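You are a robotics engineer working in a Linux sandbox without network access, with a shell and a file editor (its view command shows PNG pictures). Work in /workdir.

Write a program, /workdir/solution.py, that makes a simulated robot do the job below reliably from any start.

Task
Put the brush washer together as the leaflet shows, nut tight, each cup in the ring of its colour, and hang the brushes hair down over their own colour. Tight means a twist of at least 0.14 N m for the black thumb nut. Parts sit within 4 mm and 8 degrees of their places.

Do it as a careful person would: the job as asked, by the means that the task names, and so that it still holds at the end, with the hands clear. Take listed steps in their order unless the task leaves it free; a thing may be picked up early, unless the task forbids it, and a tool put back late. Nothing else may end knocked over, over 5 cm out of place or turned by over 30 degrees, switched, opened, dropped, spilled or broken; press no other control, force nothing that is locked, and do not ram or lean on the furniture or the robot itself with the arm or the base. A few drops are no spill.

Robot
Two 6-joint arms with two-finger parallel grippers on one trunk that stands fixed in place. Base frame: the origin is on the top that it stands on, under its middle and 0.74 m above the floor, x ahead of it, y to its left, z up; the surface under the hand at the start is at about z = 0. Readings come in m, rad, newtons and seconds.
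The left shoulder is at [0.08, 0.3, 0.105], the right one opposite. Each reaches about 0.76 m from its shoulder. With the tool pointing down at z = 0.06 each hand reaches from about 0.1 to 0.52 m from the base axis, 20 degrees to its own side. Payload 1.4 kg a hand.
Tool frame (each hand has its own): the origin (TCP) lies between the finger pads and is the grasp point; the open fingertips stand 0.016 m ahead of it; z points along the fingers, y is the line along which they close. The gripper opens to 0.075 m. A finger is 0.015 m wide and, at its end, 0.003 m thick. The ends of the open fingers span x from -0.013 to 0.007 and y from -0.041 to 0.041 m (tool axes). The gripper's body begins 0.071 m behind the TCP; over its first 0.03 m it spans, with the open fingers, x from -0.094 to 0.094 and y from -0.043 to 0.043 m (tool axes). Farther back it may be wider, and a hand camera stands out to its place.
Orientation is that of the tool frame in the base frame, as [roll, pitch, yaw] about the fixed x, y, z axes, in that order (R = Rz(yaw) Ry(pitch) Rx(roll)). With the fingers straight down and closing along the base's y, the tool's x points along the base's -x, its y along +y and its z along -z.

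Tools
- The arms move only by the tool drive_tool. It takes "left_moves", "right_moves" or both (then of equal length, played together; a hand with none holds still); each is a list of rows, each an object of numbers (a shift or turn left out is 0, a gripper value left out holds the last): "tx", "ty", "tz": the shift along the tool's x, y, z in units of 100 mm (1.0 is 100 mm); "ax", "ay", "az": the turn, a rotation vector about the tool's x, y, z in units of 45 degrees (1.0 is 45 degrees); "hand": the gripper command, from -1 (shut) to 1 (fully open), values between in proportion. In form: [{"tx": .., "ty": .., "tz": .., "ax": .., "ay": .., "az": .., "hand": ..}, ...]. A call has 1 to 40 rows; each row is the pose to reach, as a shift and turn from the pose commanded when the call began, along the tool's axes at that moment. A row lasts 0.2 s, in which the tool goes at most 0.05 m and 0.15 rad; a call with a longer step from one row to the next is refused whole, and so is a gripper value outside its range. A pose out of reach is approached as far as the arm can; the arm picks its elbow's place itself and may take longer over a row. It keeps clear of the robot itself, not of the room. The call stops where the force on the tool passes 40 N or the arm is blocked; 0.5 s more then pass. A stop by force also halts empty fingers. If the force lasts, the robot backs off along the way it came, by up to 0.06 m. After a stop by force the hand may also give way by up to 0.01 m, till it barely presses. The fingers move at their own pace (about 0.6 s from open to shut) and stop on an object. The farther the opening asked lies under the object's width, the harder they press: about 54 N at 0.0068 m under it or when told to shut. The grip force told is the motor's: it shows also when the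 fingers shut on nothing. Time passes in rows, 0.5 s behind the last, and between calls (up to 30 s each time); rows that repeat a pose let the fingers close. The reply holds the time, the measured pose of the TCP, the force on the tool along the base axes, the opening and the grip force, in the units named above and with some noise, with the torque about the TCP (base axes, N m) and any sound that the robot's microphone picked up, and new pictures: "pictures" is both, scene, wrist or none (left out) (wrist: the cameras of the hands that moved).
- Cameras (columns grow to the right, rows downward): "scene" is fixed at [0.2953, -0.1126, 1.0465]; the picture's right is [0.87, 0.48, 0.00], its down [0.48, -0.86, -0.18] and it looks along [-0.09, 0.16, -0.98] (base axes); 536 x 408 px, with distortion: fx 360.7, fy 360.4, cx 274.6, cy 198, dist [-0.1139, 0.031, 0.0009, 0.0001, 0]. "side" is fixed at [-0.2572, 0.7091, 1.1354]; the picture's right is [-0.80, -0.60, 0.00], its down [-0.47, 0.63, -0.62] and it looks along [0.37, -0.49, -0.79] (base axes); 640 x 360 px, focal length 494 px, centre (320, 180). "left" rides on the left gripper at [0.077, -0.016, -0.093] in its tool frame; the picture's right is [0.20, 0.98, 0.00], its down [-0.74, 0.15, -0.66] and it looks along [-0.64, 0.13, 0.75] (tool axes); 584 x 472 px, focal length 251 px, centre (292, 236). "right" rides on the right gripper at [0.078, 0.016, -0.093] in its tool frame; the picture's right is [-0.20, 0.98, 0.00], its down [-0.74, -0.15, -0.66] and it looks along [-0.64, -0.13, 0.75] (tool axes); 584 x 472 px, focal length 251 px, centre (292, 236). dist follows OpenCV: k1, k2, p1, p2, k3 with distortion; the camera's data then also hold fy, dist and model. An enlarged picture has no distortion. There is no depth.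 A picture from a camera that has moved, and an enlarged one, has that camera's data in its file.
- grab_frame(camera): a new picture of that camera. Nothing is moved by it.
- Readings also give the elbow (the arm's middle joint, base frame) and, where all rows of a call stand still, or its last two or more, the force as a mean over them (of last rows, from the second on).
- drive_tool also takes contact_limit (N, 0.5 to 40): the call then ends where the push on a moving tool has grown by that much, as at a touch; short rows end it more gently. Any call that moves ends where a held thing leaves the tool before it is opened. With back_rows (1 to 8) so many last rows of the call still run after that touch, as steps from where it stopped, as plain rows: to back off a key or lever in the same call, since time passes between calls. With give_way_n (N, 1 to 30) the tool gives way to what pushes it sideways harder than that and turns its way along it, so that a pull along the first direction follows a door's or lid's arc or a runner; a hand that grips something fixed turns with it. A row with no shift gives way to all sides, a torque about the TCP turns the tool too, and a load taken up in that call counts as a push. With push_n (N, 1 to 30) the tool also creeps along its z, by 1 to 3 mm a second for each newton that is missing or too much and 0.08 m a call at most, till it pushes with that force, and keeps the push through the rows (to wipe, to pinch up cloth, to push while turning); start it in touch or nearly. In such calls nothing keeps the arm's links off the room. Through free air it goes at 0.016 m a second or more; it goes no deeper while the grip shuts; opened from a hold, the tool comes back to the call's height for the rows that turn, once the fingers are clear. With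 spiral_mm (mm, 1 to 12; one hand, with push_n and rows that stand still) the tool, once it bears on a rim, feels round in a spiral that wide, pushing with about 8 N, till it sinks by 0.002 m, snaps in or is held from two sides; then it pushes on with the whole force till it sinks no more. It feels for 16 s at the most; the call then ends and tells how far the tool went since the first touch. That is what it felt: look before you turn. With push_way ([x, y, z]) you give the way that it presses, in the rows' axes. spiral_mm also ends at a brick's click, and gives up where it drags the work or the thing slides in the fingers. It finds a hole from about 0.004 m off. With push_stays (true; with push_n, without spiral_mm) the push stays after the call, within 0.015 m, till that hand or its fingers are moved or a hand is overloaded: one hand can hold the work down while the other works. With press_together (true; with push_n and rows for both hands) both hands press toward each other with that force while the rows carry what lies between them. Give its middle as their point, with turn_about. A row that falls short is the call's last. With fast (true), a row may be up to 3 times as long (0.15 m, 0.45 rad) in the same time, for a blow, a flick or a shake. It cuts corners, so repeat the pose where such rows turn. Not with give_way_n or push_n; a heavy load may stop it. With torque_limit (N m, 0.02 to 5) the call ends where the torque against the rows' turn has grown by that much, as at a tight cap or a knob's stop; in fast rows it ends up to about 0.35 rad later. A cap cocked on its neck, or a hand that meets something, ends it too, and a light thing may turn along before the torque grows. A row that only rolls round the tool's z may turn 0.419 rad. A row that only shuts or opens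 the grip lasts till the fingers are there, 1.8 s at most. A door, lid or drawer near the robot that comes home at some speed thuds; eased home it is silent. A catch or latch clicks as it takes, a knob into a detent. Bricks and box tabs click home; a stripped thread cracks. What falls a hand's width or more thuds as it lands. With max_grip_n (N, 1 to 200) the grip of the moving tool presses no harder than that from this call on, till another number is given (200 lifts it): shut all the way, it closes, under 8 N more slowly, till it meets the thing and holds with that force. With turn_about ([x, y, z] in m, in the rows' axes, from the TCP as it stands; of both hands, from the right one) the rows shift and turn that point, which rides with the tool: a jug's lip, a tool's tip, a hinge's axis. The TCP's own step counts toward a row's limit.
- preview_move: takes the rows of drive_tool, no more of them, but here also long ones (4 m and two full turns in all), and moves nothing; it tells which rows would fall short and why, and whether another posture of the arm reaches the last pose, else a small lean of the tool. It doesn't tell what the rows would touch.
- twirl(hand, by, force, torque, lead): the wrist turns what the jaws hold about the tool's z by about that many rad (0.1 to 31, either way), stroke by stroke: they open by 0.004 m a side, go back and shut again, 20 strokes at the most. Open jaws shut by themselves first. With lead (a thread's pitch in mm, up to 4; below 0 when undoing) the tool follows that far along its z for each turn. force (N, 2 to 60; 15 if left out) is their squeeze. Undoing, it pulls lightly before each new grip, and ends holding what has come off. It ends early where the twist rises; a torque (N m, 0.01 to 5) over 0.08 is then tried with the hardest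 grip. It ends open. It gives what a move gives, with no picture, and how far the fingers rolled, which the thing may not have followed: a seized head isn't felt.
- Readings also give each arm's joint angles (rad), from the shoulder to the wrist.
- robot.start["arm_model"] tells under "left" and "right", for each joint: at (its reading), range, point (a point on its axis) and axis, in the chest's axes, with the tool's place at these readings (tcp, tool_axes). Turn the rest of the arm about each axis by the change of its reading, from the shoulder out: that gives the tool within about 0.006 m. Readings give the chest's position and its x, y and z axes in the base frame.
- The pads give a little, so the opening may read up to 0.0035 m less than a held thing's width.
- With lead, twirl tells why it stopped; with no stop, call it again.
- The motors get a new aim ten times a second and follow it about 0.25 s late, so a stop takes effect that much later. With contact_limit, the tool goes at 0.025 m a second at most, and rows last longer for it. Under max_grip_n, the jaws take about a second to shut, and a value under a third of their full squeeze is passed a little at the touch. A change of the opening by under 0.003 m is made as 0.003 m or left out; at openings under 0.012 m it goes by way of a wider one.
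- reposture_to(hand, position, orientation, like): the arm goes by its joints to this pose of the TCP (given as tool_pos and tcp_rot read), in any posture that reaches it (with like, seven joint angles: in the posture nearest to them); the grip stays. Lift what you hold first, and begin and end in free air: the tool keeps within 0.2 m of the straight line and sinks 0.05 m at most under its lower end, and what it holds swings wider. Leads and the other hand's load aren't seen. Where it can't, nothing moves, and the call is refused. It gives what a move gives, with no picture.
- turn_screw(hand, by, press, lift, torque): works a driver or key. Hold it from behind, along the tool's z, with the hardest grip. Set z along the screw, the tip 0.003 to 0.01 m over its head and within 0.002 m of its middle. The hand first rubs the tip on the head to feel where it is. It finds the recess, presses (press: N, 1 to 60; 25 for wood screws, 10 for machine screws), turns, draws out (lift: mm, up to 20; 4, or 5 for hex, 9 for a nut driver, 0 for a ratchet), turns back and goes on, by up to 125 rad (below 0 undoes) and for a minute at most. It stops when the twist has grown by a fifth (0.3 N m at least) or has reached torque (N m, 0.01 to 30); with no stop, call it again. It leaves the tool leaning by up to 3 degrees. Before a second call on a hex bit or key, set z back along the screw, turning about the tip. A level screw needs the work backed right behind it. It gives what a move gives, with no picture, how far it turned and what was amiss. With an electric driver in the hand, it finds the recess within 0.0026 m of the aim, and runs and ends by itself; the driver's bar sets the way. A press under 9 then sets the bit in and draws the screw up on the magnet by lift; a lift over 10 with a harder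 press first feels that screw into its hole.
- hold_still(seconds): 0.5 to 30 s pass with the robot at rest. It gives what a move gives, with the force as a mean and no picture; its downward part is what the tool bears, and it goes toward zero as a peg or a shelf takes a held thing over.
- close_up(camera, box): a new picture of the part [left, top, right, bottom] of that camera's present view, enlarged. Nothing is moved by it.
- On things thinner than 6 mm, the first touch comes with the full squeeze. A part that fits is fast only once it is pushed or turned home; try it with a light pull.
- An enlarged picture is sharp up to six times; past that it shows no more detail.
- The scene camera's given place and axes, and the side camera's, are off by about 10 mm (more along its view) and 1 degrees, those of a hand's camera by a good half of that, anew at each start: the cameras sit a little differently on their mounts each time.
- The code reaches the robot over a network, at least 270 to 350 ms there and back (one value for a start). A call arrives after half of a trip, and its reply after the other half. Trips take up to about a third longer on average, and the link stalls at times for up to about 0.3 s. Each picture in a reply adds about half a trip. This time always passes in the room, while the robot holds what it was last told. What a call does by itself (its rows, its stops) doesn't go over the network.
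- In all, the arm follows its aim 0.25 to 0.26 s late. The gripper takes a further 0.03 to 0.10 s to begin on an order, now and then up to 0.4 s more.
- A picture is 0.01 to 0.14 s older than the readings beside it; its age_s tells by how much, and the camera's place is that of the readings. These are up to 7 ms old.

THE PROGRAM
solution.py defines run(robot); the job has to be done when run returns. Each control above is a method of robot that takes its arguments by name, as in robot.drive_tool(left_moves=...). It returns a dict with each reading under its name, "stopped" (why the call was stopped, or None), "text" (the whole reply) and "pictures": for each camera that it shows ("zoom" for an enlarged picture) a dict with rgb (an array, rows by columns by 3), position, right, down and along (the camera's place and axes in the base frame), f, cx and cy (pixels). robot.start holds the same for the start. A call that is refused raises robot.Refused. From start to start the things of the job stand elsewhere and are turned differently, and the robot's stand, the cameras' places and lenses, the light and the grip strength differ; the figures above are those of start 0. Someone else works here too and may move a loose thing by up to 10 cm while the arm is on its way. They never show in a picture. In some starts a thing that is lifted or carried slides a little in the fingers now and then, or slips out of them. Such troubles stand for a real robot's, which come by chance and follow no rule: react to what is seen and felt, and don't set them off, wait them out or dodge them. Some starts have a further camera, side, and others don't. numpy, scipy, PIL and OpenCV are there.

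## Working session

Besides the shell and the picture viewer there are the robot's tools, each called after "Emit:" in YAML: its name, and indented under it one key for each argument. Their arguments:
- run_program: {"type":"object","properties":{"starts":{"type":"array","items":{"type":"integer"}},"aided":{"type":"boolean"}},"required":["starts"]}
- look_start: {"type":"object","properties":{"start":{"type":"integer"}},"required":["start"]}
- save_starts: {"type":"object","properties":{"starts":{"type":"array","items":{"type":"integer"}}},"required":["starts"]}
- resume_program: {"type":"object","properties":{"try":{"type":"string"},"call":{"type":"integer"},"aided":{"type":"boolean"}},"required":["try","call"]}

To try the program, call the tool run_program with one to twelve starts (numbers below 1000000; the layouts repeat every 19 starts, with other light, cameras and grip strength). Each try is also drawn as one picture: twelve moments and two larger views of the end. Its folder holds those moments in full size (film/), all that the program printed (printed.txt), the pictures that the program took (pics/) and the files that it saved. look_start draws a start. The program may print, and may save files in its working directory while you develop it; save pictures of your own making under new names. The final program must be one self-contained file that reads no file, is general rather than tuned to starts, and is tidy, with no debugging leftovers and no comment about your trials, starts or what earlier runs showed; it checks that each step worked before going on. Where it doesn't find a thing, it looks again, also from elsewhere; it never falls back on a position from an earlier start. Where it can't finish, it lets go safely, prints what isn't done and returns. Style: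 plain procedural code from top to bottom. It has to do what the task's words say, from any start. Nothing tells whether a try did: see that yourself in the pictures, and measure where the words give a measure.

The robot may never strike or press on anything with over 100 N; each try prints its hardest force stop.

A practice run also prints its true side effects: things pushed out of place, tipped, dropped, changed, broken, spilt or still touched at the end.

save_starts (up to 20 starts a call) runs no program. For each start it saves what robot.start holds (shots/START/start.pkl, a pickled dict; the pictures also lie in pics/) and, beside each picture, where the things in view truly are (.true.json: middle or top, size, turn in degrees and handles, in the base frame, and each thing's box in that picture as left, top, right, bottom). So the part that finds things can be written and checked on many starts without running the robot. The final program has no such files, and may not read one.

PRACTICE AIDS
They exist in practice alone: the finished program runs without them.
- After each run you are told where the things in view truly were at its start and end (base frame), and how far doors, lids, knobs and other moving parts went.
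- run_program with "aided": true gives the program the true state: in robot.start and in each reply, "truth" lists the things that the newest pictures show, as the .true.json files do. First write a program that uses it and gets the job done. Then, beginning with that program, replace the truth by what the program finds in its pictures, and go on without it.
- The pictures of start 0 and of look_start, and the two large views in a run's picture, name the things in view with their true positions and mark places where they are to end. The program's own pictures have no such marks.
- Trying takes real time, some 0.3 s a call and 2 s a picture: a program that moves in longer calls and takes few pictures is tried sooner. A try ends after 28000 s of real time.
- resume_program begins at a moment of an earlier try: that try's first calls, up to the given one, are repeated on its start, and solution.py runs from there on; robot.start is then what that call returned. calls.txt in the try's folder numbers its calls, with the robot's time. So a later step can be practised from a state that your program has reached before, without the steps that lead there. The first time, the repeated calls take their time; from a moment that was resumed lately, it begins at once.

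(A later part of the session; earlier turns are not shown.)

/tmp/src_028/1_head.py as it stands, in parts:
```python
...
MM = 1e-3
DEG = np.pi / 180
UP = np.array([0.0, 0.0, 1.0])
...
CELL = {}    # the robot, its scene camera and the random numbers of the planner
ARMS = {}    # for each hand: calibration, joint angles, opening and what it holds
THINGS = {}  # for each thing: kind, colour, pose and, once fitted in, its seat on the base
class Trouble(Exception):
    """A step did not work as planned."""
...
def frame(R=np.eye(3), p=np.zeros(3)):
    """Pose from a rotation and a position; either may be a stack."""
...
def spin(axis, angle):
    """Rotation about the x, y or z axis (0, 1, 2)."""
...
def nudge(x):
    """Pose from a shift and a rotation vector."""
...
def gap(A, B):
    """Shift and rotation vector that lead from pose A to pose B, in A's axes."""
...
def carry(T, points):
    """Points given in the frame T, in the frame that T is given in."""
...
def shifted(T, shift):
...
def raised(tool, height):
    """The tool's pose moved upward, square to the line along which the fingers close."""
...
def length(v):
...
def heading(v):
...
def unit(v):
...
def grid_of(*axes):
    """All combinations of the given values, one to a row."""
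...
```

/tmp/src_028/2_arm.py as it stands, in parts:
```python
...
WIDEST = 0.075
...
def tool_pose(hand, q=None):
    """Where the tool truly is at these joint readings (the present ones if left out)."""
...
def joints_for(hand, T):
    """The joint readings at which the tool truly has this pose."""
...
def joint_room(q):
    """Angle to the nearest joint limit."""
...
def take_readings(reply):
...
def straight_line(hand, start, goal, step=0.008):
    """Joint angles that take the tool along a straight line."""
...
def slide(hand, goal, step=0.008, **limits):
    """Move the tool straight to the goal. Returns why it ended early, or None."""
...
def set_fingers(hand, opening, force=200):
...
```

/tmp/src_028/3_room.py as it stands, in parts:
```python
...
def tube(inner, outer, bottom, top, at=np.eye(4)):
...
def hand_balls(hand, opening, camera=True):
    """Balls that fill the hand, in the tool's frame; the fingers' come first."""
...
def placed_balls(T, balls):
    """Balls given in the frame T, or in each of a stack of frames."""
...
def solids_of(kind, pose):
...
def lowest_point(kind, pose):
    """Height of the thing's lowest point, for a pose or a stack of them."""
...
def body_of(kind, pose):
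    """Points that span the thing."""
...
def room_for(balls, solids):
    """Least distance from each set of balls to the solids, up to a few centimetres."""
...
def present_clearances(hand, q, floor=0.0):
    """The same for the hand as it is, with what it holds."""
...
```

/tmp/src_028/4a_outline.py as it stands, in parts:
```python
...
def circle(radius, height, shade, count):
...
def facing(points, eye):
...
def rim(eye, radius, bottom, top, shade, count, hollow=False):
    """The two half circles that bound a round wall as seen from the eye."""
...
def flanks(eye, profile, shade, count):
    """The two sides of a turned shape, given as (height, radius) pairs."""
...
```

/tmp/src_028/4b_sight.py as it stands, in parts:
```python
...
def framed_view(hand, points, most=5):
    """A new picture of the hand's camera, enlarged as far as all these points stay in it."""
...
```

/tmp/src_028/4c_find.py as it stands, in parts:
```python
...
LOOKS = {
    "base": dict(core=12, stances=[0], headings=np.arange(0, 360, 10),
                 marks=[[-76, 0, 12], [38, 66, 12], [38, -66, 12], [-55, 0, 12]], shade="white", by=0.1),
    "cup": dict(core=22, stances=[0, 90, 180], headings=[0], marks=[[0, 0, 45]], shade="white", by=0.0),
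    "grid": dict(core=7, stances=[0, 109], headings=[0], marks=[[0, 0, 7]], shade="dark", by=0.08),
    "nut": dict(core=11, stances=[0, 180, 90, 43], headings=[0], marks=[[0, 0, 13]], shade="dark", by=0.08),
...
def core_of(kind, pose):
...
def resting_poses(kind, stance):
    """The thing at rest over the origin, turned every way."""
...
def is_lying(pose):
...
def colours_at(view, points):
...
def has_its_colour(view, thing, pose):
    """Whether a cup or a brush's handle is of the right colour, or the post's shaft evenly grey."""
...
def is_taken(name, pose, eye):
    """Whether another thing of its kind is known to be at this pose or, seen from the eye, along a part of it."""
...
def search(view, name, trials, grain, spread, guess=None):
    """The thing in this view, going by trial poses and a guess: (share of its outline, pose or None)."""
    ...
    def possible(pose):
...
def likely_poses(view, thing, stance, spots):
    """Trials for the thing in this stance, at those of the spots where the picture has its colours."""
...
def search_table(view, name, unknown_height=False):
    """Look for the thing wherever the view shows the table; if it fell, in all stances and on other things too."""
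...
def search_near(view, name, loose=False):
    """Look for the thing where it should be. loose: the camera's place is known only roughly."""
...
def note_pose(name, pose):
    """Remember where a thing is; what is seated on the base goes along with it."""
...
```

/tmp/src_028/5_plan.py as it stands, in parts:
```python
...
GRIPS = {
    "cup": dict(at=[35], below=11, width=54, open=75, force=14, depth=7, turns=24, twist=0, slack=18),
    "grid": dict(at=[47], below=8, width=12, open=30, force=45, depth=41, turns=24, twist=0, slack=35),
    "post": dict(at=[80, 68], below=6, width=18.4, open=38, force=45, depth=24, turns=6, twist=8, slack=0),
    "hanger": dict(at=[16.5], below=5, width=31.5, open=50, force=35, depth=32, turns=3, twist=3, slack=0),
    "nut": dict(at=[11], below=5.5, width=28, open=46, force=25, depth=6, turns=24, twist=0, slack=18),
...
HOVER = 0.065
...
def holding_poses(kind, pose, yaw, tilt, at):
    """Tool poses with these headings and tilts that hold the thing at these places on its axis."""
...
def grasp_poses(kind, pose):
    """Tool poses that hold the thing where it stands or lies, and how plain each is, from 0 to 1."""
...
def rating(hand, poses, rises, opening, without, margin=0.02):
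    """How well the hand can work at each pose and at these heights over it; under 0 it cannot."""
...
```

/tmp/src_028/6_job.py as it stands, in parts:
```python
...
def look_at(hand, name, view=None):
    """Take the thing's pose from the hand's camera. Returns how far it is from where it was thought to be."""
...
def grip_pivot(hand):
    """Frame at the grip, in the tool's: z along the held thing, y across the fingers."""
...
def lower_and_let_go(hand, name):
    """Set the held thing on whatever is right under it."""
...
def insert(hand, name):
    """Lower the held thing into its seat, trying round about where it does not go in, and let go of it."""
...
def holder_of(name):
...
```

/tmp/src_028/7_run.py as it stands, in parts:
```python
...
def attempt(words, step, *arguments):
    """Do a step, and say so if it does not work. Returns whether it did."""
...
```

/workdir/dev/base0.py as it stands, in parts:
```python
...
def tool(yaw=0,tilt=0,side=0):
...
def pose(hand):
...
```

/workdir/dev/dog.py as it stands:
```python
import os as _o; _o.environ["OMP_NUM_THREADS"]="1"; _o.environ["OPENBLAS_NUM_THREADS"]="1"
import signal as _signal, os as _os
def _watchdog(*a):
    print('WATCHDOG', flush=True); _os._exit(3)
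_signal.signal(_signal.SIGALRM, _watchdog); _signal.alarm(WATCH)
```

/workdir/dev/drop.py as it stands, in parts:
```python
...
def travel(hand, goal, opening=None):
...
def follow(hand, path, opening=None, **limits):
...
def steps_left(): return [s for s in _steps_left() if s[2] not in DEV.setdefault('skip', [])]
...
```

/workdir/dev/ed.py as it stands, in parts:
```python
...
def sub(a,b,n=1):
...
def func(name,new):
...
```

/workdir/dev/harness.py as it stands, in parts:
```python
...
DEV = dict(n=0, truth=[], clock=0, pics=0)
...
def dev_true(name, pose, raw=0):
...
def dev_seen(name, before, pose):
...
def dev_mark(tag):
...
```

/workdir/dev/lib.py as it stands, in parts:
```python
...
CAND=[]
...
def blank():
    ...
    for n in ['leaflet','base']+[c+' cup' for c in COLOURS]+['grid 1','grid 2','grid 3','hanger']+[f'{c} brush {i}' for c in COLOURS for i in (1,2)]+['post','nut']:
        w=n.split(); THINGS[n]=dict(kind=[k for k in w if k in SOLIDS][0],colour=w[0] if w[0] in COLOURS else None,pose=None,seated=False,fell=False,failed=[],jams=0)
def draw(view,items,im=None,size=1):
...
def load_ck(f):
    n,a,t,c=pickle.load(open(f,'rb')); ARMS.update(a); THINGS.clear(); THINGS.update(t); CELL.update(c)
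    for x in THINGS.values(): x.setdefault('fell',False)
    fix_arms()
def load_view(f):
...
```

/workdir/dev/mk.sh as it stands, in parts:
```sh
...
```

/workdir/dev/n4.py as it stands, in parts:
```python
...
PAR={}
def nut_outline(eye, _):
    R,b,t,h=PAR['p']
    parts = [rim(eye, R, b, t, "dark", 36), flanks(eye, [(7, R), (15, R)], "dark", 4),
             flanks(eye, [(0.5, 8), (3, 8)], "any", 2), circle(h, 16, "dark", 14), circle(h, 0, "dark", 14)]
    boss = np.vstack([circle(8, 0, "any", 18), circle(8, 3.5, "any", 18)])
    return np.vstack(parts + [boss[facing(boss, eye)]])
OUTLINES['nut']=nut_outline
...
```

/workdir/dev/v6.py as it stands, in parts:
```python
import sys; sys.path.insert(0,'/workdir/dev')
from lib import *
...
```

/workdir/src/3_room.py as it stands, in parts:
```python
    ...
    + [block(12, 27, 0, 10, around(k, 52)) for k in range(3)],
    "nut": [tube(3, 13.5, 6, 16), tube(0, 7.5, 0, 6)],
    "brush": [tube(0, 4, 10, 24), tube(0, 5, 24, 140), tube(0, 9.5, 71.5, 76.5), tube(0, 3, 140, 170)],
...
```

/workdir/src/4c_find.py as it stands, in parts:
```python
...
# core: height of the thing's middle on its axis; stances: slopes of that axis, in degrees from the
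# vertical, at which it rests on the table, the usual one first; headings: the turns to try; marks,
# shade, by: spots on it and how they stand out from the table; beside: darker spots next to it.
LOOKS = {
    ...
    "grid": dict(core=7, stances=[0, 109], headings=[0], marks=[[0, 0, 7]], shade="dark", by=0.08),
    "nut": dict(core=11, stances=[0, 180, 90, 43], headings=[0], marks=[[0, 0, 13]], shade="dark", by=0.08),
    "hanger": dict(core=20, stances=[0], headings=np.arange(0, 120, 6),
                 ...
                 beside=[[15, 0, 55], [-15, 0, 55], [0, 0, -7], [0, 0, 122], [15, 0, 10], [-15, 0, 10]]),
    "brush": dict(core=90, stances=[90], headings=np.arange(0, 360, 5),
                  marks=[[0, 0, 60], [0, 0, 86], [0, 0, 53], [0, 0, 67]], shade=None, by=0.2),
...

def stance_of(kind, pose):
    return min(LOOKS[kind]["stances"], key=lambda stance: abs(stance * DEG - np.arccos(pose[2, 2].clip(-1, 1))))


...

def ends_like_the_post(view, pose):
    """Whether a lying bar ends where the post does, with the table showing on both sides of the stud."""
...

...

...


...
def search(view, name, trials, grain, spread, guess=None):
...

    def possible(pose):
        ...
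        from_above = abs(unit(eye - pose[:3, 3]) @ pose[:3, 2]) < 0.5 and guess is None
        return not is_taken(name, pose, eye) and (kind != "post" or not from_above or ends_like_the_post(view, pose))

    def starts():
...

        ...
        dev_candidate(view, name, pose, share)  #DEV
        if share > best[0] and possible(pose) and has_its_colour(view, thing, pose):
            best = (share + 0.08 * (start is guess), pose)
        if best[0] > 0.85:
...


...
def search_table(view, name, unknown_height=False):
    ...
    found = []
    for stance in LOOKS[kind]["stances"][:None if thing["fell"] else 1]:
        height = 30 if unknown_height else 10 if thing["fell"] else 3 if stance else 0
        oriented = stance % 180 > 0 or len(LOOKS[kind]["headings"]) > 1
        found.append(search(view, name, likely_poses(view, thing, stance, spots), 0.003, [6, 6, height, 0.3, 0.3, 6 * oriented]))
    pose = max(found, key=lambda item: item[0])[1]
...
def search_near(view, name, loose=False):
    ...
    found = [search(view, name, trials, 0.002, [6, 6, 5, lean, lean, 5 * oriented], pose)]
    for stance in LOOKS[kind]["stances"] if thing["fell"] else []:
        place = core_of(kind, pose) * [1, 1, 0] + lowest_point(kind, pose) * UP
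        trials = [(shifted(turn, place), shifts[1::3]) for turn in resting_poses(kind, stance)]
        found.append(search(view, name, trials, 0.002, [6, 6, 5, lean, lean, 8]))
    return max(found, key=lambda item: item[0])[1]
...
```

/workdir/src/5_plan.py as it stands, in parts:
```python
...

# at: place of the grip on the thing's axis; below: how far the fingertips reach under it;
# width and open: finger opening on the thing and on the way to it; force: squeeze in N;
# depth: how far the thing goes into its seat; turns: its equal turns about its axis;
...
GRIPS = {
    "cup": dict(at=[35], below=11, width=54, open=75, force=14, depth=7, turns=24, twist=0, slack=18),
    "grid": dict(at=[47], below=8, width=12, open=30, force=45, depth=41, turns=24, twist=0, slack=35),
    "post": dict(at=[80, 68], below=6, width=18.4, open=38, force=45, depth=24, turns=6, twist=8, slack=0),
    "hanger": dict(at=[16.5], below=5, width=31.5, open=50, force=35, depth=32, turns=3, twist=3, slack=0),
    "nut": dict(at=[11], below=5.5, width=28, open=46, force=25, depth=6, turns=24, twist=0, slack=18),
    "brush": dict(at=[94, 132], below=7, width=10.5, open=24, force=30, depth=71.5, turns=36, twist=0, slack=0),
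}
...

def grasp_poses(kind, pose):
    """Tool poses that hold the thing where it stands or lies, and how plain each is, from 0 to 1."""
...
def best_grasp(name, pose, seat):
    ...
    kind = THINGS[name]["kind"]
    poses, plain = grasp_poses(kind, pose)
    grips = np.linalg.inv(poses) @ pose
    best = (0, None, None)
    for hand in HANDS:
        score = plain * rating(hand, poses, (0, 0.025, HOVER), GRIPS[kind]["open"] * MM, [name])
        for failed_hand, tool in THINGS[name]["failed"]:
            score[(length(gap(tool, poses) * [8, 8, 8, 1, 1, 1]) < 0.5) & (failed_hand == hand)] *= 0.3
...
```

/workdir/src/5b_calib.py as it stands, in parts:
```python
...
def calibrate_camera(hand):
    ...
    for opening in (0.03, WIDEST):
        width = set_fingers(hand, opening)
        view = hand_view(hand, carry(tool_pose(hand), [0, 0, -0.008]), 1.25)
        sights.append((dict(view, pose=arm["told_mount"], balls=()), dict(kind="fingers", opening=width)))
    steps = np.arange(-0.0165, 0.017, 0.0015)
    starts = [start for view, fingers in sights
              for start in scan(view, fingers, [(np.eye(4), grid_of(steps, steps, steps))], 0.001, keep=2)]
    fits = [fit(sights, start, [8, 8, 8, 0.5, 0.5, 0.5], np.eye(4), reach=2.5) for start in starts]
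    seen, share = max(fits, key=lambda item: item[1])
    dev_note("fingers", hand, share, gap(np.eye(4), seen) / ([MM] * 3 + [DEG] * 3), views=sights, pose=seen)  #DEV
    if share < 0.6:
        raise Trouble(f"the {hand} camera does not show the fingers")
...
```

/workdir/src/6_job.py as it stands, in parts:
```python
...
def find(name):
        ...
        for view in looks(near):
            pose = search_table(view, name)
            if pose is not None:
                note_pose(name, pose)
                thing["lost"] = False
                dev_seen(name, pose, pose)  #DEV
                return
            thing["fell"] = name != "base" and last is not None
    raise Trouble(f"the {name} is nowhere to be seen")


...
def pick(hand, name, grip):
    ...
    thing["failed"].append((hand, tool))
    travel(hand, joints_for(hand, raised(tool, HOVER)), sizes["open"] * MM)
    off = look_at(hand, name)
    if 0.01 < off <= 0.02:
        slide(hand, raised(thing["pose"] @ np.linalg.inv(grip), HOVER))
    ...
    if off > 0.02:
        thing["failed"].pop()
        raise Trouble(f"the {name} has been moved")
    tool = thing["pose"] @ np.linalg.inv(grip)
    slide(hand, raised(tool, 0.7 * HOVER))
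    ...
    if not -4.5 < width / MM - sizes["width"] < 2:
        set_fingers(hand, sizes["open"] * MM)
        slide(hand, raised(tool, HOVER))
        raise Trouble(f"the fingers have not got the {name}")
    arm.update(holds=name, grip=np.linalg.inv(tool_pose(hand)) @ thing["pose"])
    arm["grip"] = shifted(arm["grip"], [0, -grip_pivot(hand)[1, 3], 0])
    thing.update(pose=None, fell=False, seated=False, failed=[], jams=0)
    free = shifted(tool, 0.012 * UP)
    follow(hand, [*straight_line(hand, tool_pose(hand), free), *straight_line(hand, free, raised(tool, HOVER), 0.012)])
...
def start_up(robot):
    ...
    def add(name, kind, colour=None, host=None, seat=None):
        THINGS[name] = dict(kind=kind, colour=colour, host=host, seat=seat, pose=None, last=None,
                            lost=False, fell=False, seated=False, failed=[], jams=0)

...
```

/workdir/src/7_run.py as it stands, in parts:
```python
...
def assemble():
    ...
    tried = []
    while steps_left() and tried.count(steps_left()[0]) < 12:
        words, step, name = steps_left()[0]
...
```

View /tmp/m.png

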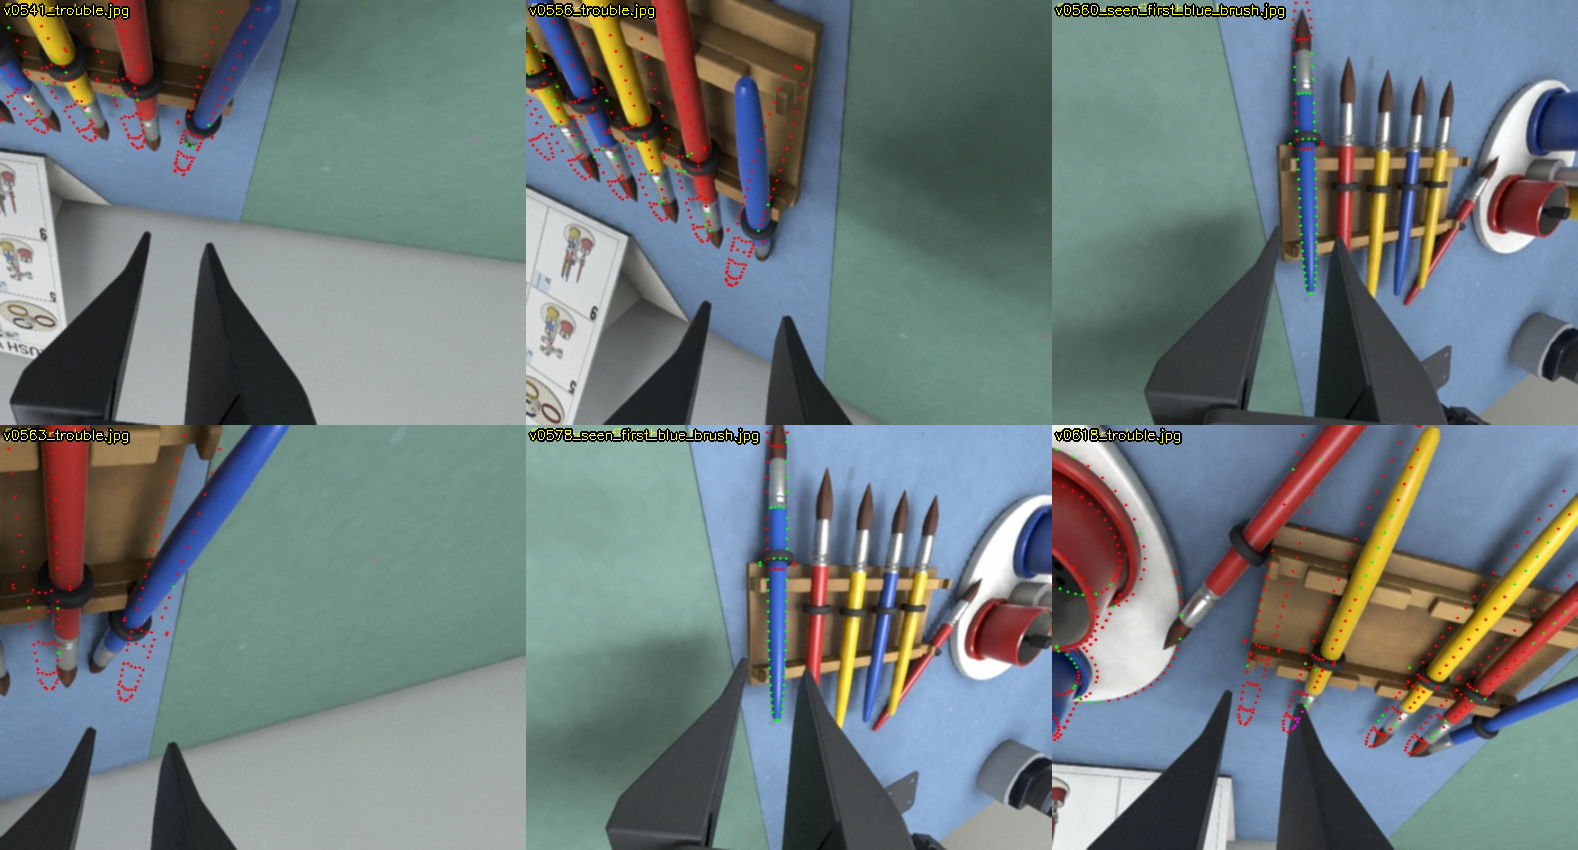

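```bash
cd /workdir; cat dev/ed.py; cat > /tmp/e.py <<'E'
import sys; sys.path.insert(0,'/workdir/dev')
from ed import *
func('nut_outline','''def nut_outline(eye, _):
    boss = np.vstack([circle(8, 0, "any", 18), circle(8, 3.5, "any", 18)])
    return np.vstack([rim(eye, 14, 6, 15.4, "dark", 36), flanks(eye, [(7, 14), (15, 14)], "dark", 4),
                      circle(3.1, 16, "dark", 12), circle(3.1, 0, "dark", 12),
                      boss[facing(boss, eye)], flanks(eye, [(0.5, 8), (3, 8)], "any", 2)])
''')
sub('"nut": [tube(3, 13.5, 6, 16), tube(0, 7.5, 0, 6)],','"nut": [tube(0, 13.5, 6, 16), tube(0, 8, 0, 6)],')
sub('''# vertical, at which it rests on the table, the usual one first; headings: the turns to try; marks,
# shade, by: spots on it and how they stand out from the table; beside: darker spots next to it.''',
'''# vertical, at which it rests on the table, the usual one first; leaning: slopes at which it may lean on
# other things; headings: the turns to try; marks, shade, by: spots on it and how they stand out from
# the table; beside: darker spots next to it.''')
sub('''    "nut": dict(core=11, stances=[0, 180, 90, 43], headings=[0], marks=[[0, 0, 13]], shade="dark", by=0.08),''',
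'''    "nut": dict(core=11, stances=[0, 46, 90, 180], leaning=[22, 68, 112, 135, 158], headings=[0],
                marks=[[0, 0, 13]], shade="dark", by=0.08),''')
sub('''    "brush": dict(core=90, stances=[90], headings=np.arange(0, 360, 5),''','''    "brush": dict(core=90, stances=[90], leaning=[70, 80, 100, 110], headings=np.arange(0, 360, 5),''')
sub('''def stance_of(kind, pose):''','''def slopes_to_try(thing):
    look = LOOKS[thing["kind"]]
    return look["stances"] + look.get("leaning", []) if thing["fell"] else look["stances"][:1]


def stance_of(kind, pose):''')
sub('''def ends_like_the_post(view, pose):''','''def faces_like_the_nut(view, pose):
    """Whether the nut's flat side, if this pose turns it to the eye, shows as an even grey."""
    if (view["pose"][:3, 3] - pose[:3, 3]) @ pose[:3, 2] < 0.04:
        return True
    rings = [colours_at(view, carry(pose, circle(radius, 16, "any", 24)[:, :3] * MM)) for radius in (5.5, 7, 8.5, 10)]
    return np.percentile(np.ptp(np.mean(rings, 2), axis=0), 75) < 0.11


def ends_like_the_post(view, pose):''')
sub('''        if share > best[0] and possible(pose) and has_its_colour(view, thing, pose):
''','''        if kind == "nut" and thing["fell"] and not faces_like_the_nut(view, pose):
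            continue
        if share > best[0] and possible(pose) and has_its_colour(view, thing, pose):
''')
sub('''    for stance in LOOKS[kind]["stances"][:None if thing["fell"] else 1]:
        height = 30 if unknown_height else 10 if thing["fell"] else 3 if stance else 0
        oriented = stance % 180 > 0 or len(LOOKS[kind]["headings"]) > 1
        found.append(search(view, name, likely_poses(view, thing, stance, spots), 0.003, [6, 6, height, 0.3, 0.3, 6 * oriented]))''',
'''    for slope in slopes_to_try(thing):
        height = 30 if unknown_height else 10 if thing["fell"] else 3 if slope else 0
        lean = 4 if thing["fell"] and "leaning" in LOOKS[kind] else 0.3
        oriented = slope % 180 > 0 or len(LOOKS[kind]["headings"]) > 1
        found.append(search(view, name, likely_poses(view, thing, slope, spots), 0.003, [6, 6, height, lean, lean, 6 * oriented]))''')
sub('''    for stance in LOOKS[kind]["stances"] if thing["fell"] else []:
        place = core_of(kind, pose) * [1, 1, 0] + lowest_point(kind, pose) * UP
        trials = [(shifted(turn, place), shifts[1::3]) for turn in resting_poses(kind, stance)]
''','''    for slope in slopes_to_try(thing) if thing["fell"] else []:
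        turns = resting_poses(kind, slope)
        trials = [(shifted(turn, core_of(kind, pose) - core_of(kind, turn)), shifts) for turn in turns
                  if kind not in ("brush", "post") or turn[:2, 2] @ pose[:2, 2] > 0.8]
''')
E
python3 /tmp/e.py; cd dev; cat > n5.py <<'E'
from lib import *
for f in sys.argv[2:]:
    d=load_view(f); v=d['view']; name=d['name']; th=THINGS[name]; kind=th['kind']
    if sys.argv[1] not in name: continue
    th['fell']=True; th['pose']=d.get('before',th['pose']); t0=time.time(); CAND.clear()
    scene=v['pose'][2,3]>.8
    P=search_table(v,name) if scene else search_near(v,name)
    T=[t for t in d.get('truth',[]) if kind in t['name'] and (not th['colour'] or th['colour'] in t['name'])]
    if P is None: print(f[-32:],'none',max([c[2] for c in CAND],default=0)); continue
    c=carry(P,dict(nut=8,brush=85,cup=22.5,grid=27,post=63,hanger=10)[kind]*MM*UP); T=sorted(T,key=lambda t:length(c-t['centre']))
    print(f[-32:],'scene' if scene else 'hand ','share %.2f'%max(c[2] for c in CAND),'tilt %.0f'%(np.arccos(P[2,2].clip(-1,1))/DEG),'az %.0f'%(heading(P[:3,2])/DEG),c/MM,(T[0]['tilt'],(c-T[0]['centre'])/MM) if T else '','%.1fs'%(time.time()-t0))
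E
export OMP_NUM_THREADS=1; R=/workdir/runs/029_start20; timeout 500 python3 n5.py brush $R/s05[3-7]*.pkl $R/s0618* $R/s063* $R/s0684_seen*
```

```text
import glob
def sub(a,b,n=1):
    F=[f for f in sorted(glob.glob('/workdir/src/*.py')) if a in open(f).read()]
    assert len(F)==1,(F,a); s=open(F[0]).read(); assert n==0 or s.count(a)==n,(s.count(a),a); open(F[0],'w').write(s.replace(a,b))
def between(a,b,new):
    """replace from the start of a up to (not including) b"""
    F=[f for f in sorted(glob.glob('/workdir/src/*.py')) if a in open(f).read()]
    assert len(F)==1,(F,a); s=open(F[0]).read(); i=s.index(a); j=s.index(b,i+1) if b else len(s); open(F[0],'w').write(s[:i]+new+s[j:])
def func(name,new):
    F=[f for f in sorted(glob.glob('/workdir/src/*.py')) if f'\ndef {name}(' in open(f).read()]
    assert len(F)==1,(F,name); s=open(F[0]).read(); i=s.index(f'\ndef {name}(')+1; j=s.find('\n\n\n',i); j=len(s) if j<0 else j+3
    open(F[0],'w').write(s[:i]+(new.strip('\n')+'\n\n\n' if new.strip() else '')+s[j:])
/runs/029_start20/s0539_seen.pkl hand  share 0.95 tilt 74 az 164 [350.21 390.48  25.05] (76, array([-4.79,  0.48,  3.05])) 1.8s
ns/029_start20/s0541_trouble.pkl hand  share 0.75 tilt 76 az 164 [352.67 392.77  22.19]  2.3s
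/runs/029_start20/s0554_seen.pkl hand  share 0.97 tilt 76 az 164 [353.38 392.38  19.5 ] (76, array([-1.62,  2.38, -2.5 ])) 1.3s
ns/029_start20/s0556_trouble.pkl hand  share 0.78 tilt 75 az 164 [349.17 394.22  23.3 ]  3.0s
/runs/029_start20/s0558_seen.pkl hand  share 0.96 tilt 74 az 165 [352.6  390.22  24.5 ] (76, array([-2.4 ,  0.22,  2.5 ])) 1.6s
/runs/029_start20/s0560_seen.pkl hand  share 0.99 tilt 75 az 164 [351.75 391.19  19.79] (76, array([-3.25,  1.19, -2.21])) 1.7s
ns/029_start20/s0560_trouble.pkl hand  share 0.99 tilt 76 az 164 [351.71 391.07  19.56]  1.7s
ns/029_start20/s0563_trouble.pkl hand  share 0.75 tilt 76 az 163 [364.35 393.37  15.  ]  2.5s
/runs/029_start20/s0576_seen.pkl hand  share 0.92 tilt 76 az 164 [353.67 392.12  19.11] (76, array([-1.33,  2.12, -2.89])) 1.4s
/runs/029_start20/s0578_seen.pkl hand  share 1.00 tilt 76 az 164 [351.53 391.42  19.72] (76, array([-3.47,  1.42, -2.28])) 1.9s
ns/029_start20/s0578_trouble.pkl hand  share 1.00 tilt 76 az 164 [351.53 391.47  19.8 ]  1.6s
ns/029_start20/s0618_trouble.pkl hand  share 0.66 tilt 69 az 146 [274.73 218.58   8.2 ]  2.2s
/runs/029_start20/s0637_seen.pkl hand  share 0.91 tilt 94 az 140 [253.29 234.74  11.66] (95, array([-4.71,  1.74,  1.66])) 1.7s
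/runs/029_start20/s0639_seen.pkl hand  share 0.94 tilt 94 az 139 [255.07 233.92  10.1 ] (95, array([-2.93,  0.92,  0.1 ])) 1.7s
/runs/029_start20/s0684_seen.pkl scene share 0.95 tilt 75 az -21 [190.48 115.72  23.1 ] (81, array([-1.52, -8.28,  7.1 ])) 1.1s
```

```bash
cd /workdir/dev; export OMP_NUM_THREADS=1; R=/workdir/runs; timeout 550 python3 n5.py nut $R/029_start{9,20,23,25,29}/s*_seen.pkl | cut -c10-
```

```text
9_start9/s0356_seen.pkl hand  share 0.97 tilt 2 az -1 [ 445.17 -102.43    6.31] (0, array([-7.83, -6.43, -1.69])) 2.6s
9_start9/s0368_seen.pkl scene share 0.85 tilt 134 az 7 [ 514.32 -109.53   21.24] (119, array([-11.68,  -5.53,   5.24])) 4.5s
9_start9/s0370_seen.pkl hand  share 0.83 tilt 119 az 4 [ 517.56 -112.11   14.75] (119, array([-8.44, -8.11, -1.25])) 2.4s
9_start9/s0372_seen.pkl hand  share 0.88 tilt 118 az 5 [ 516.75 -111.77   15.51] (119, array([-9.25, -7.77, -0.49])) 2.9s
9_start9/s0374_seen.pkl hand  share 0.87 tilt 118 az 5 [ 518.06 -113.13   14.93] (119, array([-7.94, -9.13, -1.07])) 2.8s
9_start9/s0376_seen.pkl hand  share 0.86 tilt 118 az 5 [ 516.95 -111.45   15.64] (119, array([-9.05, -7.45, -0.36])) 2.9s
9_start9/s0385_seen.pkl hand  share 0.88 tilt 121 az -3 [ 521.75 -111.12   18.17] (120, array([-7.25, -5.12,  2.17])) 3.1s
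_start20/s0396_seen.pkl hand  share 1.00 tilt 2 az 15 [442.86   7.54   8.78] (0, array([-1.14, -1.46,  0.78])) 2.7s
_start20/s0408_seen.pkl scene share 1.00 tilt 0 az 147 [398.04  30.43   8.05] (0, array([-1.96, -8.57,  0.05])) 4.9s
_start20/s0411_seen.pkl hand  share 0.89 tilt 1 az -83 [395.33  36.51   5.4 ] (0, array([-4.67, -2.49, -2.6 ])) 2.6s
_start23/s0379_seen.pkl scene share 0.91 tilt 2 az -175 [ 477.01 -159.08   10.26] (16, array([ 0.01, -3.08,  0.26])) 4.5s
_start23/s0381_seen.pkl hand  share 0.92 tilt 14 az -178 [ 472.1  -165.36    7.04] (16, array([-4.9 , -9.36, -2.96])) 2.5s
_start23/s0383_seen.pkl hand  share 0.84 tilt 10 az 176 [ 472.66 -165.26    7.4 ] (16, array([-4.34, -9.26, -2.6 ])) 2.6s
_start23/s0390_seen.pkl hand  share 0.89 tilt 20 az 179 [ 471.05 -159.86    9.86] (17, array([-5.95, -7.86, -0.14])) 2.5s
_start23/s0402_seen.pkl scene share 0.97 tilt 179 az 3 [ 472.7  -126.39    8.29] (180, array([ 1.7 , -3.39,  0.29])) 4.2s
_start23/s0404_seen.pkl hand  share 0.99 tilt 179 az -68 [ 469.2  -132.38    5.06] (180, array([-1.8 , -9.38, -2.94])) 2.4s
_start23/s0406_seen.pkl hand  share 0.95 tilt 180 az -67 [ 468.95 -132.98    5.2 ] (180, array([-2.05, -9.98, -2.8 ])) 2.5s
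_start23/s0417_seen.pkl hand  share 0.96 tilt 179 az 12 [ 319.43 -129.08    6.12] (178, array([-3.57, -5.08, -1.88])) 2.6s
_start23/s0419_seen.pkl hand  share 0.97 tilt 179 az -180 [ 318.59 -129.8     5.53] (178, array([-4.41, -5.8 , -2.47])) 2.5s
_start23/s0421_seen.pkl hand  share 0.99 tilt 180 az 13 [ 320.34 -129.44    5.58] (178, array([-2.66, -5.44, -2.42])) 2.5s
_start23/s0432_seen.pkl hand  share 0.95 tilt 180 az 132 [ 257.17 -108.93    6.57] (180, array([-4.83, -5.93, -1.43])) 2.6s
_start23/s0436_seen.pkl hand  share 0.97 tilt 178 az -144 [ 261.59 -107.8     9.6 ] (180, array([-0.41, -4.8 ,  1.6 ])) 2.4s
_start23/s0438_seen.pkl hand  share 0.97 tilt 178 az -156 [ 262.91 -107.59    9.24] (180, array([ 0.91, -4.59,  1.24])) 2.5s
_start25/s0416_seen.pkl hand  share 0.93 tilt 2 az 5 [408.47 -29.37  11.27] (0, array([-1.53, -3.37,  3.27])) 2.8s
_start25/s0418_seen.pkl hand  share 0.88 tilt 3 az 12 [412.46 -27.67   8.67] (0, array([ 2.46, -1.67,  0.67])) 2.6s
_start25/s0433_seen.pkl scene share 0.92 tilt 179 az -70 [484.72 -60.58   8.13] (180, array([-3.28, -2.58,  0.13])) 5.7s
_start25/s0436_seen.pkl hand  share 0.88 tilt 179 az -64 [488.28 -62.35   8.8 ] (180, array([ 0.28, -4.35,  0.8 ])) 2.6s
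_start25/s0527_seen.pkl none 0.85
_start25/s0539_seen.pkl hand  share 0.75 tilt 44 az 119 [ 448.98 -352.23   10.84] (71, array([-291.02, -810.23,   -2.16])) 2.5s
_start25/s0559_seen.pkl hand  share 0.74 tilt 90 az -87 [ 345.41 -303.07   12.29] (71, array([-394.59, -761.07,   -0.71])) 2.5s
_start25/s0561_seen.pkl hand  share 0.62 tilt 93 az -91 [ 334.98 -302.86   10.61] (71, array([-405.02, -760.86,   -2.39])) 2.6s
_start29/s0483_seen.pkl scene share 1.00 tilt 1 az 45 [175.19 230.57   8.12] (0, array([0.19, 0.57, 0.12])) 6.9s
_start29/s0485_seen.pkl hand  share 0.93 tilt 2 az 60 [176.12 230.85   7.51] (0, array([ 1.12,  0.85, -0.49])) 2.6s
_start29/s0502_seen.pkl scene share 1.00 tilt 179 az -128 [ 71.74 200.83   8.35] (180, array([-1.26,  1.83,  0.35])) 7.0s
_start29/s0504_seen.pkl hand  share 0.93 tilt 179 az 121 [ 73.39 203.07  14.56] (180, array([0.39, 4.07, 6.56])) 2.4s
_start29/s0511_seen.pkl hand  share 1.00 tilt 179 az 161 [ 70.18 200.97   8.89] (180, array([-2.82,  1.97,  0.89])) 2.3s
_start29/s0513_seen.pkl hand  share 0.96 tilt 180 az 67 [ 70.05 200.54  10.85] (180, array([-2.95,  1.54,  2.85])) 2.4s
_start29/s0519_seen.pkl hand  share 1.00 tilt 179 az 115 [ 69.91 200.61  10.81] (180, array([-3.09,  1.61,  2.81])) 2.4s
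```

```bash
cd /workdir; cat > /tmp/e.py <<'E'
import sys; sys.path.insert(0,'/workdir/dev')
from ed import *
sub('''# at: place of the grip on the thing's axis; below: how far the fingertips reach under it;
# width and open:''','''# at: places of the grip on the thing's axis; spare: others, to move it on the table;
# below: how far the fingertips reach under the grip;
# width and open:''')
sub('"cup": dict(at=[35], below','"cup": dict(at=[35], spare=[12], below')
sub('"post": dict(at=[80, 68], below','"post": dict(at=[80, 68], spare=[45, 15], below')
sub('"brush": dict(at=[94, 132], below','"brush": dict(at=[94, 132], spare=[58, 30], below')
func('grasp_poses','''def grasp_poses(kind, pose, to_table):
    """Tool poses that hold the thing where it stands or lies, and how plain each is, from 0 to 1."""
    sizes, usual = GRIPS[kind], stance_of(kind, pose) == LOOKS[kind]["stances"][0]
    yaws = heading(pose[:3, 2]) * (abs(pose[2, 2]) < 0.995) + np.arange(0, 360, 180 if is_lying(pose) else 15) * DEG
    if kind == "hanger":  # its hub has six flats
        yaws = heading(pose[:3, 0]) + np.arange(6) * 60 * DEG
    tilts = np.arange(-45, 56, 5) if is_lying(pose) or not usual else np.array([0, 8, 16, 24, 32, 40, -12])
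    places = sizes["at"] + sizes.get("spare", []) * (to_table or not usual)
    leans = np.arange(-36, 37, 12) if kind == "brush" and is_lying(pose) else [0]
    yaw, tilt, at, lean = grid_of(yaws, tilts * DEG, places, np.multiply(leans, DEG)).T
    poses = pose @ frame(spin(2, lean)) @ np.linalg.inv(pose) @ holding_poses(kind, pose, yaw, tilt, at * MM)
    balls = placed_balls(poses, hand_balls("left", (sizes["width"] + 2) * MM, camera=False))
    along = 0.003 * pose[:3, 2] * (kind == "brush")  # its collar has to stay clear of the fingers
    fits = room_for(balls, solids_of(kind, shifted(pose, along))) > -0.001
    plain = 1 - 0.6 * np.abs(lean) - 0.3 * np.abs(tilt) * (not is_lying(pose)) - 2 * np.abs(poses[:, :3, 1] @ pose[:3, 2])
    return poses[fits], (plain * np.where(np.isin(at, sizes["at"]) | (not usual), 1, 0.5))[fits]


def approach_ratings(hand, name, poses, narrow):
    """How well the hand can come down on the thing in each pose, with the fingers wide or only just open."""
    sizes = GRIPS[THINGS[name]["kind"]]
    opening = (sizes["width"] + 9 if narrow else sizes["open"]) * MM
    return rating(hand, poses, (0, 0.025, HOVER), opening, [name]) * (0.3 if narrow else 1), opening
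''')
sub('''    poses, plain = grasp_poses(kind, pose)
''','''    poses, plain = grasp_poses(kind, pose, seat is None)
''')
sub('''        score = plain * rating(hand, poses, (0, 0.025, HOVER), GRIPS[kind]["open"] * MM, [name])
''','''        score = plain * np.max([approach_ratings(hand, name, poses, narrow)[0] for narrow in {False, seat is None}], 0)
''')
sub('''    travel(hand, joints_for(hand, raised(tool, HOVER)), sizes["open"] * MM)
    off = look_at(hand, name)
''','''    opening = max((approach_ratings(hand, name, tool[None], narrow) for narrow in (False, True)), key=lambda way: way[0])[1]
    travel(hand, joints_for(hand, raised(tool, HOVER)), opening)
    off = look_at(hand, name)
''')
sub('''        thing["failed"].pop()
''','''        thing["failed"].pop()
        thing["fell"] = True
''')
sub('''        set_fingers(hand, sizes["open"] * MM)
        slide(hand, raised(tool, HOVER))
        raise Trouble(f"the fingers have not got the {name}")
    arm.update(holds=name, grip=np.linalg.inv(tool_pose(hand)) @ thing["pose"])
    arm["grip"] = shifted(arm["grip"], [0, -grip_pivot(hand)[1, 3], 0])
    thing.update(pose=None, fell=False, seated=False, failed=[], jams=0)
''','''        set_fingers(hand, opening)
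        slide(hand, raised(tool, HOVER))
        thing["fell"] = True
        raise Trouble(f"the fingers have not got the {name}")
    arm.update(holds=name, grip=np.linalg.inv(tool_pose(hand)) @ thing["pose"])
    pivot = grip_pivot(hand)  # the pads centre the thing and set it square
    square = frame(pivot[:3, :3] @ spin(0, np.arcsin(pivot[1, 2])), pivot[:3, 3] * [1, 0, 1])
    arm["grip"] = square @ np.linalg.inv(pivot) @ arm["grip"]
    thing.update(pose=None, fell=False, seated=False, failed=[], misled=[], jams=0)
''')
sub('''lost=False, fell=False, seated=False, failed=[], jams=0)''','''lost=False, fell=False, seated=False, failed=[], misled=[], jams=0)''')
func('look_at','''def look_at(hand, name):
    """Take the thing's pose from the hand's camera. Returns how far it is from where it was thought to be."""
    thing = THINGS[name]
    kind, before = thing["kind"], thing["pose"]
    margin = grid_of([-0.02, 0.02], [-0.02, 0.02], [0.0])[:, None]
    pose = search_near(framed_view(hand, np.vstack(body_of(kind, before) + margin), 2), name)
    if pose is None:
        thing["lost"] = True
        thing["misled"].append(core_of(kind, before))
        raise Trouble(f"the {name} is not where it was")
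    if kind in ("cup", "grid", "nut", "brush"):  # the same all round
        pose = pose @ frame(spin(2, -gap(before, pose)[5]))
    note_pose(name, pose)
    dev_seen(name, before, pose)  #DEV
    return length(core_of(kind, pose) - core_of(kind, before)) + 0.06 * length(gap(before, pose)[3:])
''')
sub('''            pose = search_table(view, name)
            if pose is not None:
                note_pose(name, pose)
                thing["lost"] = False
                dev_seen(name, pose, pose)  #DEV
                return
            thing["fell"] = name != "base" and last is not None
    raise Trouble''','''            pose = search_table(view, name)
            thing["fell"] = name != "base" and last is not None
            if pose is not None:
                note_pose(name, pose)
                thing["lost"] = False
                dev_seen(name, pose, pose)  #DEV
                return
    thing["misled"] = []
    raise Trouble''')
sub('''        return not is_taken(name, pose, eye) and (kind != "post" or not from_above or ends_like_the_post(view, pose))
''','''        misleading = sum(length((place - core_of(kind, pose))[:2]) < 0.015 for place in thing["misled"]) > 1
        return not (misleading or is_taken(name, pose, eye) or kind == "post" and from_above and not ends_like_the_post(view, pose))
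''')
sub('tried.count(steps_left()[0]) < 12','tried.count(steps_left()[0]) < 20')
E
python3 /tmp/e.py; sed -i "s/x.setdefault('fell',False)/x.setdefault('fell',False); x.setdefault('misled',[])/; s/failed=\[\],jams=0/failed=[],misled=[],jams=0/" dev/lib.py; grep -n "look_at(" src/*.py; python3 - <<'E'
import numpy as np,glob
for f in sorted(glob.glob('/workdir/src/[1-6]*.py')): exec(open(f).read())
# check the squaring for both signs of the axis
for ax in ([.1,.2,-1],[.1,-.2,1],[1,.15,.3],[-1,-.15,.3]):
    z=unit(np.array(ax,float)); x=unit(np.cross([0,1,.1],z)); ARMS['left']=dict(grip=frame(np.array([x,np.cross(z,x),z]).T,[.001,.004,.03]))
    pivot=grip_pivot('left'); square=frame(pivot[:3,:3]@spin(0,np.arcsin(pivot[1,2])),pivot[:3,3]*[1,0,1]); g=square@np.linalg.inv(pivot)@ARMS['left']['grip']; print(g[:3,2].round(4),g[:3,3].round(4))
E
```

```text
src/6_job.py:106:def look_at(hand, name):
src/6_job.py:183:    off = look_at(hand, name)
src/6_job.py:186:        off = look_at(hand, name)
src/6_job.py:238:    look_at(hand, name)
src/6_job.py:509:    if look_at(hand, "base") > 0.02:
[ 0.0995 -0.     -0.995 ] [0.001  0.     0.0304]
[0.0995 0.     0.995 ] [0.001  0.     0.0304]
[0.9578 0.     0.2873] [0.0011 0.     0.03  ]
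[-0.9578 -0.      0.2873] [0.001 0.    0.03 ]
```

```bash
cd /workdir; cat > dev/drop2.py <<'E'


# ---- practice only: take things, let them fall, take them again
_rng = np.random.default_rng(int(time.time()) % 100000)
def seat_of(name):
    thing = THINGS[name]
    return (THINGS['base']['pose'] if thing['host'] == 'base' else seat_of(thing['host'])) @ thing['seat']
class Reached(Exception): pass
def insert(hand, name): raise Reached
def assemble():
    for name, times in (('nut', 3), ('first blue brush', 2), ('post', 2), ('first red brush', 1), ('second yellow brush', 1), ('hanger', 1)):
        for k in range(times + 1):
            t0 = DEV['clock']
            try:
                for n in range(10):
                    dev_mark(f'fit in the {name}'); attempt(name, take_step, fit_in, name)
                log('RESULT', name, k, 'GAVE UP'); THINGS[name]['pose'] = THINGS[name]['pose'] if not holder_of(name) else None
                if holder_of(name): lower_and_let_go(holder_of(name), name)
                break
            except Reached: pass
            hand = holder_of(name); arm = ARMS[hand]; held = tool_pose(hand) @ arm['grip']
            log('RESULT', name, k, 'ok after', n, 'tries', DEV['clock'] - t0, 's', dev_true(name, held), 'mytilt', np.arccos(held[2, 2].clip(-1, 1)) / DEG)
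            THINGS[name]['jams'] = 0
            if k == times:
                attempt(name, lay_down, hand, name)
                if holder_of(name): lower_and_let_go(hand, name)
                break
            try:
                if name == 'nut' or k:
                    goal = tool_pose(hand) @ nudge(np.r_[0, 0, 0, _rng.normal(0, 0.2, 3)])
                    goal = shifted(goal, [*_rng.normal(0, 0.01, 2), _rng.uniform(0.01, 0.04)])
                    q = joints_for(hand, goal)
                    if joint_room(q) > 0 and present_clearances(hand, q[None]).min() > 0.01: slide(hand, goal)
                follow(hand, straight_line(hand, tool_pose(hand), shifted(tool_pose(hand), _rng.normal(0, 0.012, 3) * [1, 1, 0])), min(WIDEST, arm['width'] + 0.012))
            except Trouble as e: log('no move', e); set_fingers(hand, min(WIDEST, arm['width'] + 0.012))
            take_readings(CELL['robot'].hold_still(seconds=0.5)); set_fingers(hand, 0, 20)
            attempt(name, check_hold, hand)
E
MAXTROUBLE=90 dev/mk.sh 3000 "" "" dev/drop2.py
```

```text
(no output)
```

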